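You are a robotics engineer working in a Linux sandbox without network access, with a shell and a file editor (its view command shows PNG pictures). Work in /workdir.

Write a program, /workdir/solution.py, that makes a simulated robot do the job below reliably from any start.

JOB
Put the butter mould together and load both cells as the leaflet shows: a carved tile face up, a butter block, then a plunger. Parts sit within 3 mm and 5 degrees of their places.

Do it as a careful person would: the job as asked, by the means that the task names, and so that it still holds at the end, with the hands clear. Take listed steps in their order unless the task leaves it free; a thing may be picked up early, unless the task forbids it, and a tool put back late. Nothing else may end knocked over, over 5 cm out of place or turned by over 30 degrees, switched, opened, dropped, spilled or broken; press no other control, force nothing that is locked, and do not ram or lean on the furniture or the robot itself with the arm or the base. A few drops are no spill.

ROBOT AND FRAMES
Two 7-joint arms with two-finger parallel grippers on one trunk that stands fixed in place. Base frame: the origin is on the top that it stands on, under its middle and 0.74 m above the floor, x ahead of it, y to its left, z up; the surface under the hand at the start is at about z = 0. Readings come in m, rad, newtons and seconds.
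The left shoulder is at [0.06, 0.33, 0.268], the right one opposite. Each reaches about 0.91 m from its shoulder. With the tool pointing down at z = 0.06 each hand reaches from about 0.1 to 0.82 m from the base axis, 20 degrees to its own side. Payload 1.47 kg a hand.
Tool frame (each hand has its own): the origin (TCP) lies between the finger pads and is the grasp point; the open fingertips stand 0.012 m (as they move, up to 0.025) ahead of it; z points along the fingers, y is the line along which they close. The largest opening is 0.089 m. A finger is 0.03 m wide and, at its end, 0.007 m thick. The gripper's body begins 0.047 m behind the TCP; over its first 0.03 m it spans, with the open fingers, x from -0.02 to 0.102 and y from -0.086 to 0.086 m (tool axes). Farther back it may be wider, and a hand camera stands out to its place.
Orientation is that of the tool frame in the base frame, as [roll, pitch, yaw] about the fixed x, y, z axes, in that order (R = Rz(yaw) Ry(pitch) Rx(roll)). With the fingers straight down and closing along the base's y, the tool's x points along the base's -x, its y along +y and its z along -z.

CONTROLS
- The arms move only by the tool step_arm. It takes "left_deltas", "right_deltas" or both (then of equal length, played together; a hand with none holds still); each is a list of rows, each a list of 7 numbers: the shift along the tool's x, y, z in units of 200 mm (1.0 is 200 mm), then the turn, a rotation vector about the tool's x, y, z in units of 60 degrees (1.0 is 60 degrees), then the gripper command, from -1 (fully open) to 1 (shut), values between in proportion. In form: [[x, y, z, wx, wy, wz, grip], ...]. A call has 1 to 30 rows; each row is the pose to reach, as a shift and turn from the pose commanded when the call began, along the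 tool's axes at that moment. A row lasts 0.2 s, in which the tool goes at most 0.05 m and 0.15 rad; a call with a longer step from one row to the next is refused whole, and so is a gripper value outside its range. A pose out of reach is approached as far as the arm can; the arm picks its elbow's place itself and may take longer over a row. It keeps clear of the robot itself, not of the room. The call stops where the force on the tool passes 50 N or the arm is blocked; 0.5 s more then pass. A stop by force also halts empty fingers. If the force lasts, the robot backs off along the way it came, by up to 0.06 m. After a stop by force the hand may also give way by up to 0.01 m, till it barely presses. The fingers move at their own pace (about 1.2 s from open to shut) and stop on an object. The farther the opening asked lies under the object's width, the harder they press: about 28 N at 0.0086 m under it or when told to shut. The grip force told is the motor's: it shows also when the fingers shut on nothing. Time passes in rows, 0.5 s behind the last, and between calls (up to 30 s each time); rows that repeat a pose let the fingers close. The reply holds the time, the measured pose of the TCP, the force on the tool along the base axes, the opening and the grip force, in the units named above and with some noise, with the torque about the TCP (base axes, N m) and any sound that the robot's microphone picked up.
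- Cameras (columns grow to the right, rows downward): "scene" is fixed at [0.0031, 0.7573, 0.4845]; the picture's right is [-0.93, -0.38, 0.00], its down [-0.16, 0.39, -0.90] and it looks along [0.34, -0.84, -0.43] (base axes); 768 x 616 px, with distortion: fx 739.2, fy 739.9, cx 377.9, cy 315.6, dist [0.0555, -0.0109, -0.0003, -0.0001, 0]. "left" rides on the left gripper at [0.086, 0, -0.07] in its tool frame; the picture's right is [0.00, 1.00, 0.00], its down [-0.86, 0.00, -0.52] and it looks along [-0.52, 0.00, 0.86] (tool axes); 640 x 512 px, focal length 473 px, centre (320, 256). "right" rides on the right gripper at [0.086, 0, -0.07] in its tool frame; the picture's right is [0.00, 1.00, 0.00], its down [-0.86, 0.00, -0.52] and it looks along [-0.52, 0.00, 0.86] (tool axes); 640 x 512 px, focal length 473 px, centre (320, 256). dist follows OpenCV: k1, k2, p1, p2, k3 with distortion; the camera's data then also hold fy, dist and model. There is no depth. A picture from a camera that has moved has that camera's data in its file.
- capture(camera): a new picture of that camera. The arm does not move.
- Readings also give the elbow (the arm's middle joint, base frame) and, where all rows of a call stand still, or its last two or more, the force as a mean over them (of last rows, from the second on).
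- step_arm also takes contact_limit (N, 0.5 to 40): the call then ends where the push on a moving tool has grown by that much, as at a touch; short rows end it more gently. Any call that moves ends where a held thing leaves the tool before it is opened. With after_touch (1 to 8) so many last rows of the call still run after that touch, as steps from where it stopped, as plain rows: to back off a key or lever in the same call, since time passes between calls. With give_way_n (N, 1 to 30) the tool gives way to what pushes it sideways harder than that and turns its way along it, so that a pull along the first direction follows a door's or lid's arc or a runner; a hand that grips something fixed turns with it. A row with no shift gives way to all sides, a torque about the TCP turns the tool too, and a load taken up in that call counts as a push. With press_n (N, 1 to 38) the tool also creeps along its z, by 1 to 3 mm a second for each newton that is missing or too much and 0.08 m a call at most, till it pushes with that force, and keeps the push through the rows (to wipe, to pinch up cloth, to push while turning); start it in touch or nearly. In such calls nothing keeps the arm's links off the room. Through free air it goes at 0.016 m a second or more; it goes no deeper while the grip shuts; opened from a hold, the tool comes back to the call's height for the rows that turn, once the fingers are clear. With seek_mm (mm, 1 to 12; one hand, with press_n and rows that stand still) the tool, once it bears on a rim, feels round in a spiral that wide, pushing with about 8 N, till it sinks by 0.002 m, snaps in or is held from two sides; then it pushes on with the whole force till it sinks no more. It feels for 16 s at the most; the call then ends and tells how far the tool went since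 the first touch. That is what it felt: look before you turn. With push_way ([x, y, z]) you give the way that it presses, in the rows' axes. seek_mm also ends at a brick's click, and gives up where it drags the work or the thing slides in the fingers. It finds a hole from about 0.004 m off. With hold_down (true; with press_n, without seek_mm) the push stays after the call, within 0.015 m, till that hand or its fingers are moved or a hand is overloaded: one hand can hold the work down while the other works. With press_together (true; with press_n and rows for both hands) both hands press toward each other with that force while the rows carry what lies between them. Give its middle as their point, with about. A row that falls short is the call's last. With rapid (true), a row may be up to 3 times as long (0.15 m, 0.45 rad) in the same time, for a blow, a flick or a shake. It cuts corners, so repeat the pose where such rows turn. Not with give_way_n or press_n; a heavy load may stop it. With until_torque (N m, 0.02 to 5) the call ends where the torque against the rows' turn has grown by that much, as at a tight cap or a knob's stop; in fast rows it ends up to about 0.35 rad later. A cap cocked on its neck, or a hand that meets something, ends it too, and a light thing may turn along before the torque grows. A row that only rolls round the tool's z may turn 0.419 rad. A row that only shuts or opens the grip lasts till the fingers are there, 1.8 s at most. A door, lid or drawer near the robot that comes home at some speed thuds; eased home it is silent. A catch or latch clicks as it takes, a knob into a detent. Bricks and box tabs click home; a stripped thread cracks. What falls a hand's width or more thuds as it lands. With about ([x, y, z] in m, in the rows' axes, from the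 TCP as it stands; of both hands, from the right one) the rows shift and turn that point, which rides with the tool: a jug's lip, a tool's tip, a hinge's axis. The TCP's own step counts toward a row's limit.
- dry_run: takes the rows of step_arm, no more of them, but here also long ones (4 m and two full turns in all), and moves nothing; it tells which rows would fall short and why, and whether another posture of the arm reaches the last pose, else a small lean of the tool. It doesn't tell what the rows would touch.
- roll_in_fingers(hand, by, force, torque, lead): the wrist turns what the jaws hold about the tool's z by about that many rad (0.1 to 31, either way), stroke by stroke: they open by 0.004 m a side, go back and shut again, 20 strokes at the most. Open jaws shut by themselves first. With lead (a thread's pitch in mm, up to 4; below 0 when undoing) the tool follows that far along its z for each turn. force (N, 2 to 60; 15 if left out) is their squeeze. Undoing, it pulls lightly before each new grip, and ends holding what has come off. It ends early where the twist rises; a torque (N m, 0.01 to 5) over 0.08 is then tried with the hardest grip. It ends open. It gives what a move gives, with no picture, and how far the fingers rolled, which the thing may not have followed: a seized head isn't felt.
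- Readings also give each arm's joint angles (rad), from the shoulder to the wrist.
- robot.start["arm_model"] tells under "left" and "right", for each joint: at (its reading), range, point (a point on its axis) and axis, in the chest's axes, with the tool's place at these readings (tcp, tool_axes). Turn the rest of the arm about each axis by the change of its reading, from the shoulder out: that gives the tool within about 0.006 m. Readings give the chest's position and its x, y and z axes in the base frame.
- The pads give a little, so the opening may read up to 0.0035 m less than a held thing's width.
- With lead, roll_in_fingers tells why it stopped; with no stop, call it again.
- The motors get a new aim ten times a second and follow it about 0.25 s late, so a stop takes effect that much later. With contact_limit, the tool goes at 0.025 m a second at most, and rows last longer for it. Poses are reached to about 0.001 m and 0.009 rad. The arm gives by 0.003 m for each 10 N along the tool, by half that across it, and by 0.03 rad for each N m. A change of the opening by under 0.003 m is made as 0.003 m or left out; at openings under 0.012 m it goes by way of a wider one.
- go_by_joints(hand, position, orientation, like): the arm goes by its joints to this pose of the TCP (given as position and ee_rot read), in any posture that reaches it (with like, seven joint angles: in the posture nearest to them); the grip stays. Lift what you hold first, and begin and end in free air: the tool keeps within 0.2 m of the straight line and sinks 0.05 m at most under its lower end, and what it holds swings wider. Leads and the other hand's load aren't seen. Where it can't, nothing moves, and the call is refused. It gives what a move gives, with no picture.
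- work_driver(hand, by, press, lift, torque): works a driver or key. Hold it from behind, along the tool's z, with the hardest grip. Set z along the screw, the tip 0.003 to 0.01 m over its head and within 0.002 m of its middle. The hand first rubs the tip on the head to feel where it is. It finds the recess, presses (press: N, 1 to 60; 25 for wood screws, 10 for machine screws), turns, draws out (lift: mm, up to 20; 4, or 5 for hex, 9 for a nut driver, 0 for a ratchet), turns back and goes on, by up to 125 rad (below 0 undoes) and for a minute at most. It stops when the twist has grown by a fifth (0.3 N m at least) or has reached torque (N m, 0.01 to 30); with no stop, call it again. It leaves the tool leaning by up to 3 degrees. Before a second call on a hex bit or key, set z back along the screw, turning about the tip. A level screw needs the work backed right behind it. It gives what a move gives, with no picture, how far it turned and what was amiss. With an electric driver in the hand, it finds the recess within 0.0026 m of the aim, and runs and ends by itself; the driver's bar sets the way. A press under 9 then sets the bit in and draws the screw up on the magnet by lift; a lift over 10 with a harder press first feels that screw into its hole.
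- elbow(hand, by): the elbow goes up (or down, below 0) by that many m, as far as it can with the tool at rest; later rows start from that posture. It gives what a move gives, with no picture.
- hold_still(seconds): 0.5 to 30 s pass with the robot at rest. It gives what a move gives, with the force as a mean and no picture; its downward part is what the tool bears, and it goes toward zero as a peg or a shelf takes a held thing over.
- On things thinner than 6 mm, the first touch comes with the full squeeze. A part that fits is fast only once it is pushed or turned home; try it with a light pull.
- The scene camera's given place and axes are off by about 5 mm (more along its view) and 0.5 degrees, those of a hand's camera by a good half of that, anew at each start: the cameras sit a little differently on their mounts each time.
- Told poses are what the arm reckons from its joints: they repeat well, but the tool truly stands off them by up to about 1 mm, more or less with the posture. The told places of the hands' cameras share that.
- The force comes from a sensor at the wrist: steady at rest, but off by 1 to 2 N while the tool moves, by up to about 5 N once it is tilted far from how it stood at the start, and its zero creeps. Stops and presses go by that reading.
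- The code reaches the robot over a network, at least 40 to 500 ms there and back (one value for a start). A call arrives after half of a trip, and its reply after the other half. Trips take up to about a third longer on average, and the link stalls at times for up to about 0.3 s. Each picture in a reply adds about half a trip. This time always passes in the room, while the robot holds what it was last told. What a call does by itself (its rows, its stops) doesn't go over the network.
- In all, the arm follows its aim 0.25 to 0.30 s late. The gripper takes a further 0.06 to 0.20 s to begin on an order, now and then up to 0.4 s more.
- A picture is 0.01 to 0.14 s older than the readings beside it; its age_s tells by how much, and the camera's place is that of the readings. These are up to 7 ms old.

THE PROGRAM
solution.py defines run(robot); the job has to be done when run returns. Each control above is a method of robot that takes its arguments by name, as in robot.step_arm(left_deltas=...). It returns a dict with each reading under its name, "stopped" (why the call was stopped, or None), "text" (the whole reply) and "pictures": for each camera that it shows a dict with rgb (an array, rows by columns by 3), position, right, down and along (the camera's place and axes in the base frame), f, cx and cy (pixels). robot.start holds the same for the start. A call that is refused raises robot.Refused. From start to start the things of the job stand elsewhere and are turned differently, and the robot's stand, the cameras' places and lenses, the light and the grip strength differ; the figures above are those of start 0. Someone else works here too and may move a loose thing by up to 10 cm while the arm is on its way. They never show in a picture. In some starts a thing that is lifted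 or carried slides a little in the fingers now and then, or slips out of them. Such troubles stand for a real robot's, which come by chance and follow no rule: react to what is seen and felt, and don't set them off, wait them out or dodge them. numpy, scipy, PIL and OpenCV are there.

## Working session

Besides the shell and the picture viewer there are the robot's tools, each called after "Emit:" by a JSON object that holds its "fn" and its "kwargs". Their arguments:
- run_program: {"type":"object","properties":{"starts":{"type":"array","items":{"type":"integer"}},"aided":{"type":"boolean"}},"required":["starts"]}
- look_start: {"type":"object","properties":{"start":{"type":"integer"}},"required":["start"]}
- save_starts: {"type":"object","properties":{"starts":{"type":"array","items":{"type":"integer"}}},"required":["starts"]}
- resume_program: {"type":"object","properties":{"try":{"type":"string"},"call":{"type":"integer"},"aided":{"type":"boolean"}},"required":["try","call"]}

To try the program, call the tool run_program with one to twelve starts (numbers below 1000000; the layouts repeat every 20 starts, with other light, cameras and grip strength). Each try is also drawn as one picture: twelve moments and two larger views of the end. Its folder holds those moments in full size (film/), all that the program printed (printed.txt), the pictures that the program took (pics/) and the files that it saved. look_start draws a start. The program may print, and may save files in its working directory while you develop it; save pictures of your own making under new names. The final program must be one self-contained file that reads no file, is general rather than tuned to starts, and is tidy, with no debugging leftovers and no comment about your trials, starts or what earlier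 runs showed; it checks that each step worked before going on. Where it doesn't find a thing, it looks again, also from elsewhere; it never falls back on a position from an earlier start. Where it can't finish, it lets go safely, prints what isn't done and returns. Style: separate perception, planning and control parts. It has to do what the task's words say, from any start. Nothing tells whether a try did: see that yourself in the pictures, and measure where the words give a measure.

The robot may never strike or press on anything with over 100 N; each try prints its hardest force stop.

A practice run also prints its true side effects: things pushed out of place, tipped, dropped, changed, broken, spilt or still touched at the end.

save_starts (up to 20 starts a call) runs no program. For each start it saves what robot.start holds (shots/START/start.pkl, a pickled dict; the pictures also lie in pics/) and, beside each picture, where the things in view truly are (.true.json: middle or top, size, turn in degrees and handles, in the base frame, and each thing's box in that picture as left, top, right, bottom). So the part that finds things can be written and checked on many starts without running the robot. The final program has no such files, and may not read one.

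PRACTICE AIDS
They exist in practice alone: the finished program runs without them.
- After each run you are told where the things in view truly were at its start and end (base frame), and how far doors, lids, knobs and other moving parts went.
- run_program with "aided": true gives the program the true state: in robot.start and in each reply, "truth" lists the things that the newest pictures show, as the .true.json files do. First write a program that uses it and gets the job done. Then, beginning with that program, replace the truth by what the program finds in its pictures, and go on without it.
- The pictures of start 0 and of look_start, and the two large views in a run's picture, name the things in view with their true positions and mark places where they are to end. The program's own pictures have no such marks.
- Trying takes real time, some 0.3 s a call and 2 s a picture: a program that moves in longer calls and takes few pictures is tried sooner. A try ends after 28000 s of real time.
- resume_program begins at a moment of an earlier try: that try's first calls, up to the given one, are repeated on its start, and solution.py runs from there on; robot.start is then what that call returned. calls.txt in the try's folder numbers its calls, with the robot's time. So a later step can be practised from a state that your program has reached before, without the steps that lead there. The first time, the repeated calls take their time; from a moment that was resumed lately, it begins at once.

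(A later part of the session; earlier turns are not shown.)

```bash
cd /workdir; cat src/30_perception.py
```

```text
# ---------------------------------------------------------------- perception

def camera_pose(data):
    axes = np.array([data["right"], data["down"], data["along"]], float).T
    return make_pose(1000 * np.array(data["position"]), Rotation.from_matrix(axes).as_matrix())


def chroma(rgb):
    """Hue-like and saturation-like coordinates that do not change with brightness."""
    logs = np.log(rgb + 8.0)
    return np.stack([logs[..., 0] - logs[..., 1], logs[..., 1] - logs[..., 2]], -1)


class Camera:
    """A hand's camera: its place on the tool as told, and as calibrated."""

    def __init__(self, data, tool):
        self.told_mount = inverse(tool) @ camera_pose(data)
        self.mount = self.told_mount


class Picture:
    """One picture of a hand's camera, with the pose and opening of the hand that took it."""

    def __init__(self, data, camera, opening):
        self.camera, self.opening = camera, opening
        self.tool = camera_pose(data) @ inverse(camera.told_mount)
        self.focal = data["f"]
        self.centre = np.array([data["cx"], data["cy"]]) - 0.5
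        self.image = cv2.GaussianBlur(np.asarray(data["rgb"], np.float32), (0, 0), 0.7)
        self.size = np.array(self.image.shape[1::-1])

    @property
    def pose(self):
        return self.tool @ self.camera.mount

    def project(self, points):
        seen = apply(inverse(self.pose), points)
        return seen[..., :2] / np.maximum(seen[..., 2:], 1.0) * self.focal + self.centre

    def on_plane(self, pixels, height):
        rays = np.c_[(pixels - self.centre) / self.focal, np.ones(len(pixels))] @ self.pose[:3, :3].T
        eye = self.pose[:3, 3]
        return eye + rays * ((height - eye[2]) / np.minimum(rays[:, 2], -0.3))[:, None]

    def sample(self, pixels, image=None, interpolation=cv2.INTER_LINEAR):
        grid = np.ascontiguousarray(pixels, np.float32).reshape(len(pixels), -1, 2)
        values = cv2.remap(self.image if image is None else image, grid, None, interpolation,
                           borderMode=cv2.BORDER_REPLICATE)
        return values.reshape(*pixels.shape[:-1], -1)

    def shows(self, points, others=()):
        """Which points lie in the frame and are hidden neither by the fingers nor by the other things."""
        pixels = self.project(points)
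        clear = ((pixels > 6) & (pixels < self.size - 7)).all(1)
        screens = [(self.tool, finger_boxes(self.opening), 1.0)]
        screens += [(other.pose, other.shape.boxes, 0.5) for other in others]
        for pose, boxes, margin in screens:
            if clear.any():
                local = inverse(pose)
                clear[clear] = ~rays_hit(apply(local, self.pose[:3, 3]), apply(local, points[clear]), boxes, margin)
        return clear

    def visible_edges(self, shape, pose, others):
        """The edge pieces in sight, without those that stand on something, where shade blurs them."""
        points = apply(pose, shape.points)
        clear = self.shows(points, others)
        eye = apply(inverse(pose), self.pose[:3, 3])
        clear &= ~rays_hit(eye, shape.points, shape.boxes, -0.05)
        clear &= points[:, 2] > TRAY_FLOOR + 3
        return np.flatnonzero(clear)

    def find_edges(self, points, spans, reach, softness):
        """For each edge piece, the likeliest step in colour across it: offset, normal and contrast.

        Softness, at least 1, is the width in pixels over which a piece's step is spread.
        """
        pixels = self.project(points)
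        along = self.project(points + spans) - pixels
        normals = along[:, ::-1] * [-1, 1] / (np.linalg.norm(along, axis=1, keepdims=True) + 1e-9)
        offsets = softness[:, None] * np.arange(-reach - 1, reach + 1.01, 0.5)
        across = offsets[:, :, None] + (softness[:, None, None] - 1) * np.array([0, 2, -3, 1, -2, 3, -1]) / 2.5
        grid = (pixels[:, None, None] + normals[:, None, None] * across[..., None]
                + along[:, None, None] * np.linspace(-0.85, 0.85, 7)[:, None])
        profiles = self.sample(grid, interpolation=cv2.INTER_CUBIC).mean(2)
        steps = np.linalg.norm(profiles[:, 2:] - profiles[:, :-2], axis=2)
        before, here, after, offsets = steps[:, :-2], steps[:, 1:-1], steps[:, 2:], offsets[:, 2:-2]
        nearness = np.exp(-(offsets / (reach + softness[:, None] - 1)) ** 2)
        merit = (here > before) * (here >= after) * np.minimum(here, 20) * nearness * (nearness > 0.1)
        best = np.arange(len(points)), merit.argmax(1)
        before, here, after = before[best], here[best], after[best]
        finer = np.clip(0.25 * (before - after) / np.minimum(before - 2 * here + after, -1e-6), -0.25, 0.25)
        return offsets[best] + softness * finer, normals, here * (merit[best] > 0)

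    def colour_of(self, shape, pose, others=()):
        """The median colour where the picture shows the thing, or None."""
        points = apply(pose, shape.inner)
        points = points[points[:, 2] > points[:, 2].max() - 1.5]
        points = points[self.shows(points, others)]
        return np.median(self.sample(self.project(points)), 0) if len(points) > 3 else None


class Fit:
    """A fitted pose with the share of its edges in sight that the pictures bear out.

    In support each piece of edge counts alike; in outline_support short edges count for more.
    """

    def __init__(self, pose, support=0.0, outline_support=0.0, count=0):
        self.pose, self.support, self.outline_support, self.count = pose, support, outline_support, count


def fit_pose(pictures, shape, pose, others, frame, spread, reaches=(5, 3, 2, 2), prior=None, calibrate=False):
    """Fits a shape's edges to the pictures.

    The pose may leave the prior by about spread, a twist in the axes of frame.
    With calibrate, the mount of the pictures' camera is fitted along with it.
    """
    prior = pose if prior is None else prior
    camera, local = pictures[0].camera, inverse(frame)
    mount_spread = np.r_[[3.0] * 3, [rad(0.35)] * 3] if calibrate else np.full(6, 1e-9)
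    stiffness = 1 / np.r_[spread, mount_spread] ** 2
    for reach in reaches:
        rows, offsets, contrasts, shares, blurs = [], [], [], [], []
        for picture in pictures:
            index = picture.visible_edges(shape, pose, others)
            if len(index) == 0:
                continue
            points, crease = shape.outline(apply(inverse(pose), picture.pose[:3, 3]), index)
            points = apply(pose, points)
            seen = apply(inverse(picture.pose), points)
            scale = picture.focal / seen[:, 2]
            softness = np.clip(0.55 * shape.rounding * scale * crease, 1, 6)
            offset, normal, contrast = picture.find_edges(points, shape.spans[index] @ pose[:3, :3].T, reach, softness)
            pull = scale[:, None] * np.c_[normal, -(normal * seen[:, :2]).sum(1) / seen[:, 2]]
            turned = pull @ (local @ picture.pose)[:3, :3].T
            rows.append(np.c_[turned, np.cross(apply(local, points), turned), -pull, -np.cross(seen, pull)])
            shares.append(np.bincount(shape.edge_of[index])[shape.edge_of[index]])
            blurs.append(np.hypot(0.2, scale * (0.06 + shape.rounding * (0.07 + 0.2 * crease))))
            offsets.append(offset)
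            contrasts.append(contrast)
        if sum(map(len, offsets)) < 6:
            return Fit(pose)
        rows, offsets, contrasts, shares, blurs = map(np.concatenate, (rows, offsets, contrasts, shares, blurs))
        weights = np.clip((contrasts - 2) / 10, 0, 1) / (0.16 + shares * blurs ** 2)
        tolerances = 0.5 + 2 * blurs
        away = np.r_[to_twist(local @ pose @ inverse(prior) @ frame), np.zeros(6)]
        if calibrate:
            away[6:] = to_twist(inverse(camera.told_mount) @ camera.mount)
        step = np.zeros(12)
        for width in (reach, reach / 2, reach / 4, reach / 4):
            misses = (offsets - rows @ step) / np.maximum(width, 0.6 * tolerances)
            trust = weights / (1 + misses ** 2) ** 2
            step = np.linalg.solve(rows.T @ (rows * trust[:, None]) + np.diag(stiffness),
                                   rows.T @ (trust * offsets) - stiffness * away)
        pose = frame @ from_twist(step[:6]) @ local @ pose
        if calibrate:
            camera.mount = camera.mount @ from_twist(step[6:])
    agrees = (np.abs(offsets - rows @ step) < tolerances) * np.clip((contrasts - 2) / 5, 0, 1)
    return Fit(pose, float(agrees.mean()), float(np.average(agrees, weights=shares ** -0.7)), len(offsets))


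def fit_resting(pictures, shape, pose, others, play=8.0, **options):
    """Fits a thing that stands on something level: it may have slid and turned, but hardly tilted."""
    spread = [play, play, 2.0, rad(0.05), rad(0.05), rad(play)]
    return fit_pose(pictures, shape, pose, others, shift(*apply(pose, shape.centre)), spread, **options)


def colour_match(shape, rgb):
    return np.exp(-((chroma(rgb) - shape.colour) ** 2).sum(-1) / (2 * 0.11 ** 2))


def edge_field(image, faint):
    """Edge directions as doubled angles, so that light-to-dark and dark-to-light agree."""
    gx, gy = (cv2.Sobel(image, cv2.CV_32F, dx, 1 - dx, scale=0.125) for dx in (1, 0))
    xx, xy, yy = (gx * gx).sum(2), (gx * gy).sum(2), (gy * gy).sum(2)
    return np.dstack([xx - yy, 2 * xy]) / (xx + yy + faint ** 2)[..., None]


def sweep_plane(picture, shape, rest, floor, most, cell=1.5):
    """Poses at which the outline and colour of a resting shape's top face show in the picture."""
    model = shape.resting(rest, (0, 0, floor), 0.0)
    points, spans = apply(model, shape.points), shape.spans @ model[:3, :3].T
    height = points[np.abs(spans[:, 2]) < 1e-6, 2].max()
    top = (points[:, 2] > height - 1) & (np.abs(spans[:, 2]) < 1e-6)
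    points, lengthwise = points[top, :2], np.abs(spans[top, 0]) > 1e-6
    every = max(1, len(points) // 45)
    points, lengthwise = points[::every], lengthwise[::every]
    face = apply(model, shape.inner)
    face = face[np.abs(face[:, 2] - height + 2) < 1.5, :2]
    face = face[np.linspace(0, len(face) - 1, 15).astype(int)]

    corners = picture.on_plane(np.array([[0, 0], [1, 0], [0, 1], [1, 1]]) * picture.size, height)[:, :2]
    low = np.maximum(corners.min(0), picture.pose[:2, 3] - 380)
    high = np.minimum(corners.max(0), picture.pose[:2, 3] + 380)
    xs, ys = np.meshgrid(np.arange(low[0], high[0], cell), np.arange(low[1], high[1], cell))
    pixels = picture.project(np.dstack([xs, ys, np.full_like(xs, height)]))
    framed = ((pixels > 2) & (pixels < picture.size - 3)).all(2)
    plan = picture.sample(pixels)
    margin = int(shape.radius / cell) + 2
    field = cv2.GaussianBlur(edge_field(plan, 3.0), (0, 0), 0.8) * framed[..., None]
    field = np.pad(field, [(margin, margin), (margin, margin), (0, 0)])
    colour = np.pad(colour_match(shape, plan) * framed, margin).astype(np.float32)

    def gather(image, offsets, signs):
        total = np.zeros(xs.shape, np.float32)
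        for (i, j), sign in zip(np.rint(offsets / cell).astype(int) + margin, signs):
            (np.add if sign else np.subtract)(total, image[j:j + xs.shape[0], i:i + xs.shape[1]], out=total)
        return total / len(offsets)

    best, best_yaw = np.zeros(xs.shape), np.zeros(xs.shape)
    period = shape.symmetry if rest[2, 2] > 0.99 else np.pi
    for yaw in np.arange(0, min(period, np.pi), min(4.0 / shape.radius, rad(5))):
        spin = turn(z=yaw)[:2, :2].T
        across = field @ np.float32([np.cos(2 * yaw), np.sin(2 * yaw)])
        score = gather(across, points @ spin, ~lengthwise) * gather(colour, face @ spin, np.ones(len(face)))
        best_yaw[score > best] = yaw
        best = np.maximum(best, score)
    peaks = np.argwhere((best == ndimage.maximum_filter(best, 9)) & (best > 0.15))
    peaks = sorted(map(tuple, peaks), key=lambda p: -best[p])[:most]
    flips = (0, np.pi) if period > np.pi or rest[2, 2] < 0.99 else (0,)
    return [shape.resting(rest, (xs[p], ys[p], floor), best_yaw[p] + flip) for p in peaks for flip in flips]


def overlap(a, b):
    """How deep two things reach into each other."""
    if np.linalg.norm(a.centre - b.centre) > a.shape.radius + b.shape.radius:
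        return 0.0
    return max(-box_distance(apply(inverse(two.pose) @ one.pose, one.shape.inner), two.shape.boxes).min()
               for one, two in ((a, b), (b, a)))


def likeness(picture, shape, fit, others):
    """How well a fit's edges and colour are borne out, from 0 to 1."""
    colour = picture.colour_of(shape, fit.pose, others)
    return fit.support * (0.8 if colour is None else colour_match(shape, colour) ** 0.25)


def candidates(pictures, shape, known, count, rest=np.eye(4), floor=TRAY_FLOOR / 2):
    """Things of a shape that one camera's pictures may show apart from the known things, with their likeness."""
    found = []
    for picture in pictures:
        for pose in sweep_plane(picture, shape, rest, floor, 2 * count + 2):
            if any(overlap(Thing(shape, pose), other) > 1.5 for other in known):
                continue
            fit = fit_resting([picture], shape, pose, known, reaches=(7, 5, 3, 2))
            if fit.count < 0.2 * len(shape.points) or likeness(picture, shape, fit, known) < 0.5:
                continue
            fits = [fit if other is picture else fit_resting([other], shape, fit.pose, known, 2, reaches=(4, 2, 2))
                    for other in pictures]
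            scores = [likeness(other, shape, each, known) for other, each in zip(pictures, fits)]
            found.append((np.average(scores, weights=[each.count for each in fits]), Thing(shape, fit.pose)))
    return found


def detect(pictures, wanted, known):
    """The likeliest things in the pictures, at most as many of each shape as wanted, no two in one spot."""
    found = []
    for camera in {picture.camera for picture in pictures}:
        own = [picture for picture in pictures if picture.camera is camera]
        for shape, count in wanted.items():
            found += candidates(own, shape, known, count) if count > 0 else []
    things = []
    for score, thing in sorted(found, key=lambda entry: -entry[0]):
        thing.score = score  #DBG
        room_for_more = sum(other.shape is thing.shape for other in things) < wanted[thing.shape]
        if score > 0.62 and room_for_more and all(overlap(thing, other) <= 0 for other in things):
            things.append(thing)
    return things


def calibrate(pictures):
    """Finds a camera's true mount from pictures of the base; gives the base's pose, or None."""
    camera = pictures[0].camera
    camera.mount = camera.told_mount
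    rows, places = [], []
    for picture in pictures:
        for thing in detect([picture], {BASE: 1}, []):
            rows.append(np.c_[np.eye(3)[:, :2], -picture.pose[:3, :3]])
            places.append(thing.pose[:3, 3])
            yaw = yaw_of(thing.pose)
    if len(rows) < 3:
        return None
    solution = np.linalg.lstsq(np.vstack(rows), np.concatenate(places), rcond=None)[0]
    camera.mount = camera.mount @ shift(*solution[2:])
    pose = shift(*solution[:2]) @ turn(z=yaw)
    spread = [5, 5, 0.3, rad(0.03), rad(0.03), rad(3)]
    fit = fit_pose(pictures, BASE, pose, [], pose, spread, (6, 4, 3, 2, 2, 2), calibrate=True)
    print('calibrated', tw(inverse(camera.told_mount) @ camera.mount), round(fit.support, 2), fit.pose[:3, 3].round(1))  #DBG
    if fit.support < 0.85:
        camera.mount = camera.told_mount
        return None
    return fit.pose


def edge_scores(picture, shape, poses, blur):
    """A quick measure, for many poses close to the first, of how well a shape's edges lie on the picture's."""
    field = cv2.GaussianBlur(edge_field(picture.image, 3.0), (0, 0), blur)
    eye = apply(inverse(poses[0]), picture.pose[:3, 3])
    index = np.flatnonzero(~rays_hit(eye, shape.points, shape.boxes, -0.05))
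    points, _ = shape.outline(eye, index)
    shared = np.bincount(shape.edge_of[index])[shape.edge_of[index]]
    scores = []
    for pose in poses:
        pixels = picture.project(apply(pose, points))
        along = (picture.project(apply(pose, points + shape.spans[index])) - pixels) @ [1, 1j]
        values = picture.sample(pixels, field) @ [1, 1j]
        weights = picture.shows(apply(pose, points)) / np.sqrt(shared)
        scores.append(-(values * np.exp(-2j * np.angle(along))).real @ weights / (weights.sum() + 3))
    return np.array(scores)


def fit_held(picture, shape, in_hand, others):
    """Where a held part is in the tool's frame. The pads let it slide, mostly downward, and turn in their plane."""
    pose = picture.tool @ in_hand
    across = picture.tool[:3, 1]
    axes = np.c_[np.cross(across, -pose[:3, 2]), across, -pose[:3, 2]]
    pads = make_pose(apply(picture.tool, np.array([0, 0, fingertip_reach(picture.opening) - 8])),
                     Rotation.from_matrix(axes).as_matrix())
    roll, yaw = (rad(1), rad(4)) if shape is PLUNGER else (rad(0.15), rad(0.5))
    slides = np.array(list(itertools.product(np.arange(-10, 11, 2), np.arange(-4, 23, 2), np.arange(-18, 19, 3))))
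    poses = [pads @ shift(x, 0, z) @ turn(y=rad(pitch)) @ inverse(pads) @ pose for x, z, pitch in slides]
    ranking = np.argsort(-edge_scores(picture, shape, [pose, *poses], 3.0)[1:])
    straight = [k for k in ranking if not slides[k, ::2].any()]
    tight, wide = [0.6, 0.7, 3, roll, rad(0.3), yaw], [4, 0.7, 4, roll, rad(4), yaw]
    starts = [(pose, tight), *[(poses[k], tight) for k in straight[:2]], *[(poses[k], wide) for k in ranking[:6]]]
    fits = [fit_pose([picture], shape, start, others, pads, spread, (9, 6, 4, 3, 3)) for start, spread in starts]

    def merit(fit):
        slide = np.abs(to_twist(inverse(pads) @ fit.pose @ inverse(pose) @ pads))
        return fit.outline_support - min(0.25, 0.04 * slide[0] + 2.5 * slide[4]) - min(0.05, 0.02 * slide[2])

    best = max(fits, key=merit)
    for name, f in (('tight', max(fits[:3], key=merit)), ('wide ', max(fits[3:], key=merit))):  #DBG
        print('   held', name, tw(inverse(pads) @ f.pose @ inverse(pose) @ pads), round(f.support, 2), round(f.outline_support, 2), f.count, '*' * (f is best))  #DBG
    best.pose = inverse(picture.tool) @ best.pose
    return best


class Scene:
    """What is known of the kit: the base, the parts seated in it and the loose ones."""

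    def __init__(self):
        self.base, self.seated, self.loose = None, [], []

    def things(self, *without):
        return [t for t in [self.base, *self.seated, *self.loose] if t is not None and t not in without]

    def unseated(self):
        return {shape: count - sum(t.shape is shape for t in self.seated)
                for shape, count in KIT.items() if shape is not BASE}

    def move_base(self, pose):
        """Moves the base with all that is in it; of its two like ends, each keeps its name."""
        if abs(wrap(yaw_of(pose) - yaw_of(self.base.pose))) > np.pi / 2:
            pose = pose @ turn(z=np.pi)
        change = pose @ inverse(self.base.pose)
        for thing in [self.base, *self.seated]:
            thing.pose = change @ thing.pose

    def track_base(self, picture, extra=()):
        """Corrects the mould's pose by a picture; tells whether the picture shows it about there."""
        level = shift(*self.base.pose[:2, 3]) @ turn(z=yaw_of(self.base.pose))
        spread = [3, 3, 0.5, rad(0.03), rad(0.03), rad(3)]
        fit = fit_pose([picture], BASE, level, [*self.seated, *extra], level, spread, (8, 5, 3, 2, 2))
        print('   base', tw(inverse(self.base.pose) @ fit.pose), round(fit.support, 2), fit.count)  #DBG
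        if fit.support > 0.6:
            self.move_base(fit.pose)
        return fit.support > 0.6

    def track_walls(self, picture, extra=()):
        """Corrects where the seated walls stand within the play of their slots."""
        for wall in [t for t in self.seated if t.shape is WALL]:
            prior, spread = self.base.pose @ wall.place, [0.9, 0.4, 0.15, rad(0.4), rad(0.03), rad(0.2)]
            fit = fit_pose([picture], WALL, wall.pose, [*self.things(wall), *extra], prior, spread, (5, 3, 2, 2), prior)
            print('   wall', tw(inverse(prior) @ fit.pose), round(fit.support, 2), fit.count)  #DBG
            if fit.support > 0.5:
                wall.pose = fit.pose

    def find_base(self, pictures):
        """Looks for the mould all over the pictures, allowing for what the seated parts hide."""
        fits = []
        for picture in pictures:
            for pose in sweep_plane(picture, BASE, np.eye(4), 0.0, 6):
                hiding = [Thing(t.shape, pose @ inverse(self.base.pose) @ t.pose) for t in self.seated]
                fit = fit_resting([picture], BASE, pose, hiding, reaches=(7, 5, 3, 2))
                if fit.count > 0.15 * len(BASE.points):
                    fits.append((likeness(picture, BASE, fit, hiding), fit.pose))
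        score, pose = max(fits, key=lambda entry: entry[0], default=(0, None))
        print('find base', round(score, 2))  #DBG
        if score > 0.62:
            self.base = self.base or Thing(BASE, pose)
            self.move_base(pose)
        return score > 0.62

    def find_loose(self, pictures):
        """Renews the list of loose parts where the pictures reach."""
        wanted = self.unseated()
        found = detect(pictures, wanted, [self.base, *self.seated])
        for thing in self.loose:
            in_sight = any(picture.shows(apply(thing.pose, thing.shape.inner)).mean() > 0.8 for picture in pictures)
            spare = sum(other.shape is thing.shape for other in found) < wanted[thing.shape]
            if spare and not in_sight and all(overlap(thing, other) <= 0 for other in found):
                found.append(thing)
        self.loose = found
        print('loose', [(t.shape.name[-4:], t.pose[:3, 3].round().astype(int).tolist(), round(float(getattr(t, 'score', 0)), 2)) for t in found])  #DBG
```

```bash
cd /workdir; cat src/40_planning.py src/50_control.py
```

```text
# ------------------------------------------------------------------ planning

FINGERS_DOWN = turn(y=np.pi)
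SHOULDER_HEIGHT, SHOULDER_RADIUS = 268.0, 90.0
WRIST_BEHIND, WRIST_ASIDE = 247.0, 76.0


def hand_pose(position, heading, lean=0.0):
    """The hand pointing down, its camera looking toward the heading, its fingers leaning that way."""
    return shift(*position) @ turn(z=heading) @ turn(y=-lean) @ FINGERS_DOWN


def heading_of(pose):
    return np.arctan2(-pose[0, 1], pose[1, 1])


def viewpoint(camera, target, distance, heading, slant):
    """The hand's pose from which its camera sees the target at that distance and slant."""
    along = camera.mount[:3, 2]
    hand = hand_pose((0, 0, 0), heading, slant - np.arctan2(-along[0], along[2]))
    return shift(*(np.asarray(target) - apply(hand @ camera.mount, np.array([0, 0, distance])))) @ hand


class Handling:
    """How a kind of part is gripped and fitted.

    side: the hand whose tray it comes on; depth: how far below its top the fingertips reach;
    width: its thickness there; gaps: air between part and open finger when picking and when letting go;
    entry: height above its place at which it first meets the mould; play: room along x and y there;
    squeeze: by how much the opening asked lies under the width; setback: grip behind its middle, so that
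    the camera sees both of its ends.
    """

    def __init__(self, side, depth, width, gaps, entry, play, squeeze=10.0, setback=0.0):
        self.side, self.depth, self.width, self.gaps = side, depth, width, gaps
        self.entry, self.play, self.squeeze, self.setback = entry, np.array(play), squeeze, setback

    @property
    def pick_opening(self):
        return self.width + 2 * self.gaps[0]


HANDLING = {
    TILE: Handling("right", depth=12, width=52, gaps=(7, 5), entry=4, play=(1.2, 1.5)),
    WALL: Handling("left", depth=27, width=14, gaps=(8, 6), entry=10, play=(1.0, 0.5)),
    BOARD: Handling("left", depth=21, width=10, gaps=(9, 6), entry=66, play=(1.0, 0.7), setback=4),
    YOKE: Handling("left", depth=14, width=16, gaps=(8, 0.7), entry=28, play=(1.2, 0.8)),
    BUTTER: Handling("right", depth=14, width=50, gaps=(7, 4), entry=62, play=(2.0, 2.0), squeeze=2.0),
    PLUNGER: Handling("right", depth=21, width=28, gaps=(8, 6), entry=22, play=(1.5, 1.5)),
}


def leaflet_steps():
    """The leaflet's steps in order: each kind of part with its places in the frame of the mould's base."""
    across = turn(z=np.pi / 2)
    return [(TILE, [shift(x, 0, 26) for x in (-33, 33)]),
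            (WALL, [shift(0, -35, 20), shift(0, 35, 20) @ turn(z=np.pi)]),
            (BOARD, [shift(x, 0, 30) @ across for x in (0, -66, 66)]),
            (YOKE, [shift(x, 0, 68) @ across for x in (-87.1, 87.1)]),
            (BUTTER, [shift(x, 0, 42) for x in (-33, 33)]),
            (PLUNGER, [shift(x, 0, 82) for x in (-33, 33)])]


def hand_points(opening):
    body = [box((-20, 102), 86, (-77, -47)), box((-40, 125), 60, (-130, -77))]
    return np.vstack([fill_boxes(finger_boxes(opening), 6.0), fill_boxes(body, 14.0)])


def clearance(points, things):
    """The least distance of the points from the table and from the things."""
    near = [t for t in things if np.linalg.norm(points[::20] - t.centre, axis=1).min() < t.shape.radius + 40]
    return min([points[:, 2].min()] + [box_distance(apply(inverse(t.pose), points), t.shape.boxes).min() for t in near])


def top_of(thing):
    return apply(thing.pose, thing.shape.body)[:, 2].max()


def strain(arm, hand):
    """How awkward a pose is: the last joint near a stop, or the elbow nearly folded or stretched."""
    wrist = arm.wrist_for(hand)
    way = apply(hand, np.array([0, 0, -WRIST_BEHIND])) - [*arm.shoulder, SHOULDER_HEIGHT]
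    along = way @ hand[:3, 2]
    span = np.hypot(along, np.sqrt(way @ way - along ** 2) - WRIST_ASIDE)
    return (4 * max(0, rad(35) - wrist) + 0.3 * abs(wrist - rad(130)) + 3 * max(0, wrist - rad(290))
            + max(0, 175 - span) / 7 + max(0, span - 590) / 8)


def grasp_in_part(shape, quarter_turns, lean=0.0):
    """The hand's pose in the part's frame; a leaning hand grips less deep, as a corner of its fingers leads."""
    handling = HANDLING[shape]
    fingertips = shift(z=shape.high[2] - handling.depth + 11 * abs(np.sin(lean))) @ turn(z=quarter_turns * np.pi / 2)
    return fingertips @ hand_pose((handling.setback, 0, 0), 0, lean) @ shift(z=-fingertip_reach(handling.width))


def seatings(shape, place, in_hand):
    """The poses that equal a place by the part's symmetry and leave the fingers closing along its y."""
    poses = [place @ turn(z=angle) for angle in np.arange(0, 2 * np.pi - 0.1, shape.symmetry)]
    return [pose for pose in poses if abs((inverse(place) @ pose @ inverse(in_hand))[1, 1]) > 0.7]


def choose_grasp(arms, thing, place, others):
    """The arm, and its grasp in the part's frame, with room for the hand and an easy reach at both ends."""
    shape, handling = thing.shape, HANDLING[thing.shape]
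    open_hand = hand_points(handling.pick_opening)
    turns = range(0, 4, 1 if shape.symmetry < np.pi else 2)
    options = []
    for arm, quarter_turns, lean in itertools.product(arms, turns, rad([0, 6, 12, 18, 24, -6, -12, -18])):
        grasp = grasp_in_part(shape, quarter_turns, lean)
        hand = thing.pose @ grasp
        points = apply(hand, open_hand)
        cost = strain(arm, hand) + 3 * abs(lean) + 2 * (arm.side != handling.side)
        cost += min(strain(arm, pose @ grasp) for pose in seatings(shape, place, inverse(grasp)))
        cost += max(0, SHOULDER_RADIUS - np.linalg.norm(points[:, :2] - arm.shoulder, axis=1).min()) / 5
        cost += 8 * sum(abs(hand[:3, 1] @ tried[:3, 1]) > 0.9 and np.linalg.norm(hand[:2, 3] - tried[:2, 3]) < 20
                        for tried in arm.touched)
        cost += 4 * sum(np.linalg.norm(to_twist(inverse(tried) @ hand) / [20, 20, 20, 0.1, 0.1, 0.1]) < 1.4
                        for tried in arm.unreached)
        if cost < 30:
            cost += 1.5 * max(0, 4 - clearance(points, others))
        options.append((cost, arm, grasp))
    return min(options, key=lambda option: option[0])[1:]


def seat_for(scene, shape, place):
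    """Where a part has to go: boards and yokes follow the walls, which have play in their slots."""
    if shape not in (BOARD, YOKE):
        return scene.base.pose @ place
    walls = [inverse(scene.base.pose) @ t.pose for t in scene.seated if t.shape is WALL]
    low, high = sorted((apply(wall, np.array([place[0, 3] * np.sign(wall[0, 0]), 0, 76])) for wall in walls),
                       key=lambda end: end[1])
    middle, way = (low + high) / 2, high - low
    return scene.base.pose @ shift(middle[0], middle[1], place[2, 3]) @ turn(z=np.arctan2(way[1], way[0]))


def misplacement(shape, pose, place):
    """Distance of a part's middle from its place, and its least turn against it."""
    errors = [inverse(place @ turn(z=angle)) @ pose for angle in np.arange(0, 2 * np.pi - 0.1, shape.symmetry)]
    return (np.linalg.norm(apply(pose, shape.centre) - apply(place, shape.centre)),
            min(np.linalg.norm(to_twist(error)[3:]) for error in errors))


# ------------------------------------------------------------------- control

class Arm:
    """Moves one hand. Rows count from the commanded pose, so an estimate of that is kept."""

    STEP, SWING, ROWS = 40.0, 0.13, 30

    def __init__(self, robot, side):
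        self.robot, self.side = robot, side
        self.sign = 1 if side == "left" else -1
        self.shoulder = np.array([60.0, 330.0 * self.sign])
        self.reading = robot.start
        self.aim, self.aim_weight = self.pose, 1
        self.opening_asked = FULL_OPENING
        self.camera = Camera(robot.start["pictures"][side], self.pose)
        self.touched, self.unreached = [], []

    @property
    def pose(self):
        rotation = Rotation.from_euler("xyz", self.reading[self.side + "_ee_rot"]).as_matrix()
        return make_pose(1000 * np.array(self.reading[self.side + "_position"]), rotation)

    @property
    def opening(self):
        return 1000 * self.reading[self.side + "_grip_width"]

    @property
    def force(self):
        return np.array(self.reading[self.side + "_contact_force"])

    @property
    def gripping(self):
        return self.reading[self.side + "_gripper_force"] > 3 and self.opening > self.opening_asked + 0.5

    def azimuth(self, position):
        way = np.asarray(position)[:2] - self.shoulder
        return np.arctan2(way[1], way[0])

    def wrist_for(self, pose):
        """Turn of the wrist that a pose needs: 0 to 2 pi between the last joint's two stops."""
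        return (self.sign * (heading_of(pose) - self.azimuth(pose[:3, 3])) + rad(15)) % (2 * np.pi) - rad(15)

    def wrist_now(self):
        joint = self.reading[self.side + "_joint angles"][6] + np.pi
        return joint + wrap(self.wrist_for(self.pose) - joint)

    def play(self, poses, **options):
        """Goes through the poses, one a row; tells why it was stopped, or None."""
        grip = float(np.clip(1 - 2 * self.opening_asked / FULL_OPENING, -1, 1))
        for first in range(0, len(poses), self.ROWS):
            chunk = poses[first:first + self.ROWS]
            twists = [to_twist(inverse(self.aim) @ pose) for pose in chunk]
            rows = [[*(t[:3] / 200).tolist(), *(t[3:] / rad(60)).tolist(), grip] for t in twists]
            self.reading = self.robot.step_arm(**{self.side + "_deltas": rows}, **options)
            if self.reading["stopped"]:
                print('   stopped:', self.reading["stopped"][:75], self.pose[:3, 3].round(1), self.force, round(self.opening, 1))  #DBG
                self.aim, self.aim_weight = self.pose, 0
                return self.reading["stopped"]
            self.aim = chunk[-1]
        return None

    def line(self, goal, step=None, wrist=None):
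        """Poses along the straight way to the goal; the wrist keeps between its stops."""
        start = self.aim
        swing = wrap(heading_of(goal) - heading_of(start))
        if wrist is not None:
            rough = (self.sign * (wrist - self.wrist_now())
                     + self.azimuth(goal[:3, 3]) - self.azimuth(start[:3, 3]))
            swing = rough + wrap(swing - rough)
        lean = Rotation.from_matrix((inverse(turn(z=swing) @ start) @ goal)[:3, :3]).as_rotvec()
        way = goal[:3, 3] - start[:3, 3]
        count = int(max(np.linalg.norm(way) / (step or self.STEP),
                        (abs(swing) + np.linalg.norm(lean)) / self.SWING)) + 1
        return [make_pose(start[:3, 3] + s * way, (turn(z=s * swing) @ start @ turn(*(s * lean)))[:3, :3])
                for s in np.arange(1, count + 1) / count]

    def move(self, goal, step=None, wrist=None):
        """A move through free air; tells whether the goal was reached."""
        for _ in range(2):
            poses = self.line(goal, step, wrist)
            for first in range(0, len(poses), 18):
                last = [goal] if first + 18 >= len(poses) else []
                if self.play(poses[first:first + 18] + last):
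                    return False
            miss = to_twist(inverse(self.aim) @ self.pose)
            if np.linalg.norm(miss[:3]) < 3 and np.linalg.norm(miss[3:]) < rad(1.5):
                self.aim_weight = min(self.aim_weight + 1, 6)
                self.aim = self.aim @ from_twist(miss / self.aim_weight)
                return True
            print('short', self.side, goal[:3, 3].round(), miss.round(2), self.reading[self.side + "_joint angles"])  #DBG
            self.aim, self.aim_weight = self.pose, 0
        return False

    def travel(self, goal):
        return self.move(goal, wrist=self.wrist_for(goal))

    def rise_to(self, height, step=None):
        return self.aim[2, 3] >= height or self.move(shift(z=height - self.aim[2, 3]) @ self.aim, step)

    def feel(self, goal, step, limit):
        """Goes straight toward the goal in short rows; tells whether it met something."""
        return self.play(self.line(goal, step), contact_limit=limit) is not None

    def is_at(self, goal):
        if np.linalg.norm(self.pose[:3, 3] - goal[:3, 3]) < 3:
            return True
        self.aim, self.aim_weight = self.pose, 0
        return False

    def untwist(self):
        """Brings an arm whose shoulder has wound itself up back to a plain posture."""
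        joints = self.reading[self.side + "_joint angles"]
        if max(abs(joints[0]), abs(joints[2])) > 2.2 and self.rise_to(280):
            print('Untwist', joints)  #DBG
            ready = hand_pose((380, 250 * self.sign, 300), rad(110) * self.sign)
            self.reading = self.robot.go_by_joints(
                hand=self.side, position=(ready[:3, 3] / 1000).tolist(), like=[0.2, 0, 0, 2.1, 0, 1, -1],
                orientation=Rotation.from_matrix(ready[:3, :3]).as_euler("xyz").tolist())
            self.aim, self.aim_weight = self.pose, 0

    def settle(self, goal, misfit):
        """Comes at the goal anew until the misfit is under 1, as each approach ends a little differently."""
        self.move(goal)
        for attempt in range(14):
            if misfit(self.pose) < 1 + 0.06 * attempt:
                break
            way = 2.4 * attempt
            aside = shift(2 * np.cos(way), 2 * np.sin(way), 2) @ goal @ turn(z=rad(1.1) * np.cos(1.7 * way))
            self.play([aside])
            self.move(goal)
        print('   settled', attempt, round(misfit(self.pose), 2))  #DBG

    def set_opening(self, opening):
        self.opening_asked = opening
        self.play([self.aim] * 2)

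    def picture(self):
        data = self.robot.capture(camera=self.side)
        DBG.picture(self, data)  #DBG
        return Picture(data["pictures"][self.side], self.camera, self.opening)
```

```bash
cd /workdir; cat src/60_job.py; cat tmp/dbg.py tmp/build.sh tmp/sub.py tmp/lg.sh tmp/show.py tmp/ds.py
```

```text
# ------------------------------------------------------------------- the job

class Trouble(Exception):
    """A step did not work; spot is where to look again."""

    def __init__(self, text, spot=None):
        super().__init__(text)
        self.spot = spot


class Load:
    """A part in a hand: its pose in the tool's frame, and the pose from which it was taken."""

    def __init__(self, arm, shape, in_hand, origin):
        self.arm, self.shape, self.in_hand, self.origin = arm, shape, in_hand, origin

    @property
    def thing(self):
        return Thing(self.shape, self.arm.pose @ self.in_hand)

    @property
    def hang(self):
        return apply(self.in_hand, self.shape.body)[:, 2].max()


class Job:
    def __init__(self, robot):
        self.arms = {side: Arm(robot, side) for side in ("left", "right")}
        self.scene = Scene()
        self.working = None
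        self.load = None

    # Getting about

    def park(self, arm):
        arm.rise_to(230)
        arm.travel(hand_pose((300, 420 * arm.sign, 290), rad(70) * arm.sign))

    def take_turn(self, arm):
        if self.working not in (None, arm):
            self.park(self.working)
        self.working = arm
        arm.untwist()

    def arm_for(self, shape, position):
        arm = self.arms[HANDLING[shape].side]
        if np.linalg.norm(position[:2] - arm.shoulder) > 700:
            arm = min(self.arms.values(), key=lambda other: np.linalg.norm(position[:2] - other.shoulder))
        return arm

    def fly(self, arm, goal):
        """Up, over everything and carefully down to the goal; tells whether it got there untouched."""
        hang = self.load.hang if self.load else 25
        height = max(top_of(thing) for thing in self.scene.things()) + hang + 15
        above = shift(z=max(0, height - goal[2, 3])) @ goal
        if not (arm.rise_to(height, 20) and arm.travel(above)):
            return False
        return above[2, 3] - goal[2, 3] < 0.1 or not arm.feel(goal, 5, 6) and arm.is_at(goal)

    # Looking

    def view(self, arm, spot, distance=430, heading=None):
        spot = np.array([min(spot[0], 480), spot[1], 0])
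        if heading is None:
            heading = arm.azimuth(spot) + arm.sign * rad(110)
        arm.rise_to(210)
        arm.travel(viewpoint(arm.camera, spot, distance, heading, 0))
        DBG.tag = 'view'  #DBG
        return arm.picture()

    def overview(self, columns=(330,)):
        pictures = []
        for arm, rows in ((self.arms["left"], (400, 210, 30)), (self.arms["right"], (-500, -320, -130))):
            self.take_turn(arm)
            pictures += [self.view(arm, (x, y), heading=arm.sign * rad(90)) for x in columns for y in rows]
        return pictures

    def calibrate(self, arm):
        self.take_turn(arm)
        for _ in range(3):
            spot = self.scene.base.pose[:3, 3] + [0, 0, 240]
            pictures = []
            for wrist in rad([230, 140, 50]):
                arm.travel(hand_pose(spot, arm.azimuth(spot) + arm.sign * wrist))
                pictures.append(arm.picture())
            pictures.append(self.view(arm, spot, 335))
            pose = calibrate(pictures)
            if pose is not None:
                return self.scene.move_base(pose)
            self.find_mould(arm)
        raise Trouble("the %s camera does not show the mould's base well enough" % arm.side)

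    def survey(self):
        pictures = self.overview()
        if not self.scene.find_base(pictures) and not self.scene.find_base(self.overview((220, 440))):
            raise Trouble("the mould's base is not to be found")
        self.calibrate(self.arms["right"])
        self.calibrate(self.arms["left"])
        self.scene.find_loose(pictures)

    def find_mould(self, arm):
        for aside in ([0, 0], [60, 80], [-60, -80]):
            if self.scene.find_base([self.view(arm, self.scene.base.centre[:2] + aside, 460)]):
                return
        raise Trouble("the mould is not to be found")

    def find_part(self, shape, spot):
        """The nearest loose part of a shape, after a new look around the spot if one is given."""
        if spot is not None:
            arm = self.arm_for(shape, spot)
            self.take_turn(arm)
            self.scene.find_loose([self.view(arm, spot, 400)])
        for columns in ((330,), (220, 440), None):
            things = [thing for thing in self.scene.loose if thing.shape is shape]
            if things:
                return min(things, key=lambda thing: np.linalg.norm(thing.centre - self.scene.base.centre))
            if columns:
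                self.scene.find_loose(self.overview(columns))
        raise Trouble("no %s is to be found" % shape.name)

    # Picking

    def confirm(self, arm, thing, play, least):
        """Corrects a loose part's pose from close by; gives how far it was off."""
        picture, others = arm.picture(), self.scene.things(thing)
        starts = [thing.pose, thing.pose @ turn(z=np.pi)] if thing.shape is WALL else [thing.pose]
        fits = [fit_resting([picture], thing.shape, pose, others, play, reaches=(12, 8, 5, 3, 3)) for pose in starts]
        fit = max(fits, key=lambda fit: fit.support)
        print('  ', DBG.tag, tw(inverse(thing.pose) @ fit.pose), [round(f.support, 2) for f in fits], fit.count)  #DBG
        if likeness(picture, thing.shape, fit, others) < least:
            raise Trouble("the %s is not where it was seen" % thing.shape.name, thing.centre)
        off = np.linalg.norm(fit.pose[:2, 3] - thing.pose[:2, 3])
        thing.pose = fit.pose
        return off

    def reach_for(self, arm, thing, grasp):
        """Brings the open fingers round a loose part, looking at it on the way; gives the grasp."""
        shape, handling = thing.shape, HANDLING[thing.shape]
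        hand = thing.pose @ grasp
        arm.opening_asked = handling.pick_opening
        if not self.fly(arm, shift(z=handling.depth + 25) @ hand):
            arm.unreached.append(hand)
            raise Trouble("the way to the %s is not free" % shape.name, thing.centre)
        DBG.tag = 'hover'  #DBG
        self.confirm(arm, thing, 8, 0.55)
        grasp = max((grasp, turn(z=np.pi) @ grasp), key=lambda g: (thing.pose @ g)[:3, 0] @ hand[:3, 0])
        hand = thing.pose @ grasp
        arm.move(shift(z=handling.depth + 12) @ hand)
        if arm.feel(hand, 4, 5):
            swing = fingertip_reach(handling.width) - fingertip_reach(handling.pick_opening)
            if arm.pose[2, 3] + swing - hand[2, 3] > 5:
                arm.touched.append(hand)
                raise Trouble("the fingers met something beside the %s" % shape.name, thing.centre)
            arm.move(shift(z=swing + 1) @ arm.aim)
        elif not arm.is_at(hand):
            arm.unreached.append(hand)
            raise Trouble("the hand did not reach the %s" % shape.name, thing.centre)
        DBG.tag = 'down'  #DBG
        if self.confirm(arm, thing, 2, 0.45) > 3:
            raise Trouble("the %s has moved" % shape.name, thing.centre)
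        return grasp

    def pick(self, thing, place):
        shape, handling = thing.shape, HANDLING[thing.shape]
        arm, grasp = choose_grasp(self.arms.values(), thing, place, self.scene.things(thing))
        self.take_turn(arm)
        print(shape.name, arm.side, 'at', arm.reading['clock'], 'picture', DBG.n, 'lean', round(np.degrees(np.arcsin(grasp[2, 0]))), 'wrist', round(np.degrees(arm.wrist_for(thing.pose @ grasp))), 'r', round(np.linalg.norm(thing.centre[:2] - arm.shoulder)))  #DBG
        grasp = self.reach_for(arm, thing, grasp)
        arm.set_opening(max(0, handling.width - handling.squeeze))
        print('   shut', round(arm.opening, 1), arm.reading[arm.side + '_gripper_force'], arm.force, tw(inverse(thing.pose @ grasp) @ arm.pose), arm.reading[arm.side + '_joint angles'])  #DBG
        if not arm.gripping or abs(arm.opening - handling.width) > 4:
            self.let_go(arm, handling.pick_opening)
            raise Trouble("the fingers did not close on the %s" % shape.name, thing.centre)
        off = to_twist(inverse(grasp) @ inverse(thing.pose) @ arm.pose) * [1, 0, 1, 0, 1, 0]
        self.scene.loose.remove(thing)
        self.load = Load(arm, shape, inverse(grasp @ from_twist(off)), thing.pose)
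        arm.move(shift(z=14) @ arm.aim, 5)
        self.check_load()

    def check_load(self):
        load = self.load
        if not load.arm.gripping or abs(load.arm.opening - HANDLING[load.shape].width) > 4:
            self.load = None
            print('LOST', load.shape.name, load.thing.pose[:3, 3].round(), load.arm.opening, load.arm.reading['clock'])  #DBG
            DBG.lost(load)  #DBG
            raise Trouble("the %s slipped out of the fingers" % load.shape.name, load.thing.centre)

    def look_at_load(self):
        """Measures the held part's pose in the hand; gives the picture."""
        load = self.load
        self.check_load()
        DBG.tag = 'over'  #DBG
        picture = load.arm.picture()
        fit = fit_held(picture, load.shape, load.in_hand, self.scene.things())
        if fit.support > 0.45:
            load.in_hand = fit.pose
        return picture

    def let_go(self, arm, opening):
        self.load = None
        arm.set_opening(opening)
        arm.play([shift(z=height) @ arm.aim for height in (2, 5, 9, 14, 20, 28, 40, 55, 55)])

    def put_back(self):
        """Sets the held part down where it was taken from."""
        load = self.load
        handling, goal = HANDLING[load.shape], load.origin @ inverse(load.in_hand)
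        if self.fly(load.arm, shift(z=20) @ goal):
            load.arm.feel(shift(z=-6) @ goal, 2, 4)
        self.scene.loose.append(load.thing)
        self.let_go(load.arm, handling.pick_opening)

    # Fitting

    def bring_over(self, place):
        """Carries the load to just above its place; gives the part's seat as seen from there."""
        load, scene = self.load, self.scene
        arm, shape = load.arm, load.shape
        for _ in range(3):
            seat = min(seatings(shape, place, load.in_hand),
                       key=lambda pose: strain(arm, scene.base.pose @ pose @ inverse(load.in_hand)))
            goal = shift(z=HANDLING[shape].entry + 12) @ scene.base.pose @ seat @ inverse(load.in_hand)
            near = np.linalg.norm((inverse(goal) @ arm.pose)[:2, 3]) < 15
            arrived = arm.move(goal, 10) if near else self.fly(arm, goal)
            picture = self.look_at_load()
            if scene.track_base(picture, [load.thing]):
                if shape in (BOARD, YOKE):
                    scene.track_walls(picture, [load.thing])
                if arrived:
                    return seat_for(scene, shape, place) @ inverse(place) @ seat
            else:
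                break
        raise Trouble("the mould is not where it was seen")

    def lower_into(self, seat):
        """Lines the load up and lowers it by touch; tells whether it went in."""
        load = self.load
        arm, shape, handling = load.arm, load.shape, HANDLING[load.shape]
        goal = seat @ inverse(load.in_hand)
        foot = shape.body[shape.body[:, 2] < 0.1]

        def misfit(tool):
            misses = apply(inverse(seat) @ tool @ load.in_hand, foot) - foot
            return (np.abs(misses[:, :2]) / (0.55 * handling.play)).max()

        arm.settle(shift(z=handling.entry + 3) @ goal, misfit)
        self.check_load()
        goal = shift(z=goal[2, 3] - arm.pose[2, 3]) @ arm.pose
        touched = arm.feel(shift(z=handling.entry - 4) @ goal, 1, 3)
        if not touched and shape is BUTTER:
            fingertips = apply(goal, fill_boxes(finger_boxes(handling.width), 50))[:, 2].min()
            arm.feel(shift(z=97.5 - fingertips) @ goal, 3, 3)
            print('   down to', tw(inverse(seat) @ load.thing.pose), arm.force)  #DBG
            return (inverse(seat) @ load.thing.pose)[2, 3] < handling.entry - 15
        if not touched and handling.entry > 10:
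            touched = arm.feel(shift(z=4) @ goal, 4, 6)
        if not touched:
            touched = arm.feel(shift(z=-4) @ goal, 1, 4)
        print('   down to', tw(inverse(seat) @ load.thing.pose), touched, arm.force, arm.reading[arm.side + '_moment'])  #DBG
        return (inverse(seat) @ load.thing.pose)[2, 3] < min(handling.entry / 2, 4)

    def put(self, place):
        """Fits the load into its place and lets go of it; gives the part as it should now sit."""
        arm, shape = self.load.arm, self.load.shape
        handling = HANDLING[shape]
        for nudge in ((0, 0), (0, 0), (0, 0.8), (0, -0.8), (1, 0), (-1, 0), (0, 1.5), (0, -1.5)):
            seat = self.bring_over(place)
            if self.lower_into(seat @ shift(*(nudge * handling.play))):
                self.let_go(arm, handling.width + 2 * handling.gaps[1])
                return Thing(shape, seat, place)
            self.check_load()
        raise Trouble("the %s does not go in" % shape.name)

    def inspect(self, arm, thing, place):
        """Checks that a part just let go of sits in its place."""
        scene = self.scene
        DBG.tag = 'check'  #DBG
        picture = arm.picture()
        scene.seated.append(thing)
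        scene.track_base(picture)
        spread = [2, 2, 2, rad(2), rad(2), rad(3)]
        fit = fit_pose([picture], thing.shape, thing.pose, scene.things(thing), thing.pose, spread, (8, 5, 3, 2, 2))
        distance, angle = misplacement(thing.shape, fit.pose, scene.base.pose @ place)
        print('   check', tw(inverse(thing.pose) @ fit.pose), round(fit.support, 2), fit.count, round(distance, 1), round(np.degrees(angle), 1))  #DBG

    def fit_part(self, shape, place):
        spot = None
        for _ in range(8):
            thing = self.find_part(shape, spot)
            try:
                self.pick(thing, self.scene.base.pose @ place)
                return self.inspect(self.working, self.put(place), place)
            except Trouble as trouble:
                print("Trying again:", trouble)
                if self.load:
                    self.put_back()
                spot = trouble.spot
                if spot is None:
                    self.find_mould(self.working)
        raise Trouble("the %s could not be fitted" % shape.name)

    def run(self):
        self.survey()
        for shape, places in leaflet_steps():
            for place in places:
                self.fit_part(shape, place)
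        self.view(self.working, self.scene.base.centre)
        self.park(self.working)


def run(robot):
    try:
        Job(robot).run()
    except Trouble as trouble:
        print("not done:", trouble)


import pickle, time, builtins, traceback
np.set_printoptions(suppress=True, linewidth=200)
_log = open('log.txt', 'w')
def print(*a):
    builtins.print(*a, file=_log, flush=True)
    t = ' '.join(map(str, a))
    if t[:1].isupper() or t.startswith(('not done', 'short')): builtins.print(t[:160])
def tw(pose):
    return (to_twist(pose) * [1, 1, 1, 57.3, 57.3, 57.3]).round(2)
class _Dbg:
    n = 0; t0 = time.time(); tag = ''; save = True; job = None
    def picture(self, arm, data):
        d = dict(data['pictures'][arm.side]); d['side'] = arm.side; d['opening'] = arm.opening; d['truth'] = data.get('truth'); d['tag'] = self.tag
        d['told_mount'] = arm.camera.told_mount; d['mount'] = arm.camera.mount; d['clock'] = arm.reading['clock']
        j = self.job
        if j is not None:
            d['things'] = [(t.shape.name, t.pose, t in j.scene.seated) for t in j.scene.things()]
            d['load'] = j.load and (j.load.shape.name, j.load.in_hand)
        self.n += 1
        if self.save:
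            d['rgb'] = cv2.imencode('.png', d['rgb'])[1]
            pickle.dump(d, open(f'p{self.n:03d}.pkl', 'wb'))
    def lost(self, load):
        self.tag = 'lost'; load.arm.picture()
DBG = _Dbg()
_init = Job.__init__
def _new(self, robot):
    _init(self, robot); DBG.job = self
Job.__init__ = _new
_run = run
def run(robot):
    _run(robot)
    builtins.print('pictures', DBG.n, 'real', round(time.time() - DBG.t0))
#!/bin/bash
cd /workdir; cat src/[0-9]*.py "$@" > solution.py; python3 -c "import ast;ast.parse(open('solution.py').read())"; wc -l solution.py
def sub(f,a,b):
    f='/workdir/src/'+{'g':'10_geometry','k':'20_kit','p':'30_perception','l':'40_planning','c':'50_control','j':'60_job'}[f]+'.py'
    s=open(f).read(); assert s.count(a)==1,(f,a,s.count(a)); open(f,'w').write(s.replace(a,b))
def between(f,a,b,new):
    f='/workdir/src/'+{'g':'10_geometry','k':'20_kit','p':'30_perception','l':'40_planning','c':'50_control','j':'60_job'}[f]+'.py'
    s=open(f).read(); assert s.count(a)==1,(a,s.count(a)); i=s.index(a); j=s.index(b,i+1) if b else len(s); open(f,'w').write(s[:i]+new+s[j:])
#!/bin/bash
# lg.sh RUN from-regex n
grep -v '^loose' /workdir/runs/$1*/log.txt | sed 's/stopped: stopped in row/ST/; s/: the force on the tool changed by as much as *w\?//; s/(left hand)//; s/(right hand)//; s/  */ /g; s/\[ /[/g; s/ \]/]/g' | awk -v r="$2" -v n="$3" 'f||$0~r{f=1; if(c++<n) print}' | cut -c1-${4:-150}
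import sys,glob,pickle,cv2; sys.path.insert(0,'/workdir/tmp')
from PIL import Image
from mont import montage
r=glob.glob('/workdir/runs/'+sys.argv[1]+'*')[0]; out=[];lab=[]
for n in sys.argv[4:]:
    d=pickle.load(open(f'{r}/p{int(n):03d}.pkl','rb')); k=len(out)
    Image.fromarray(cv2.imdecode(d['rgb'],1)).save(f'/workdir/tmp/e{k}.png'); out.append(f'/workdir/tmp/e{k}.png'); lab.append(n+' '+d['tag'])
montage(out,'/workdir/tmp/m1.png',int(sys.argv[2]),float(sys.argv[3]),lab)
import glob,pickle,sys,time
exec(''.join(open(f).read() for f in sorted(glob.glob('/workdir/src/[1-4]*.py'))))
from PIL import Image
np.set_printoptions(suppress=True,linewidth=200,precision=2)
NM={'mould base':BASE,'long mould wall':WALL,'cross board':BOARD,'mould yoke':YOKE,'carved tile':TILE,'butter block':BUTTER,'butter plunger':PLUNGER}
class Cam: pass
def loadp(f,cams=None):
    d=pickle.load(open(f,'rb')); d['rgb']=cv2.imdecode(d['rgb'],1)
    c=Cam(); c.told_mount=d['told_mount']; c.mount=d['mount']
    if cams is not None: c=cams.setdefault(d['side'],c)
    p=Picture(d,c,d['opening']); p.d=d; return p
def truth(ps):
    T={}
    for p in ps:
        for t in p.d['truth'] or []:
            if t['name'] in NM:
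                s=NM[t['name']]; T[t['name'],tuple(t['centre'])]=Thing(s,shift(t['centre'][0]*1000,t['centre'][1]*1000,t['foot_top_z'][0]*1000)@turn(z=rad(t['yaw']+(90 if s in(BOARD,YOKE) else 0))))
    return list(T.values())
def draw(p,things,s=1.0):
    im=cv2.resize(p.d['rgb'],None,fx=s,fy=s,interpolation=cv2.INTER_CUBIC)
    for t in things:
        i=p.visible_edges(t.shape,t.pose,[o for o in things if o is not t])
        if not len(i): continue
        P=apply(t.pose,t.shape.points[i]); S=t.shape.spans[i]@t.pose[:3,:3].T*.4
        for a,b in zip(p.project(P-S),p.project(P+S)): cv2.line(im,tuple((((a+.5)*s-.5)*16).astype(int)),tuple((((b+.5)*s-.5)*16).astype(int)),(0,255,255),1,cv2.LINE_AA,4)
    return im
def tw(pose):
    return (to_twist(pose) * [1, 1, 1, 57.3, 57.3, 57.3]).round(2)
```

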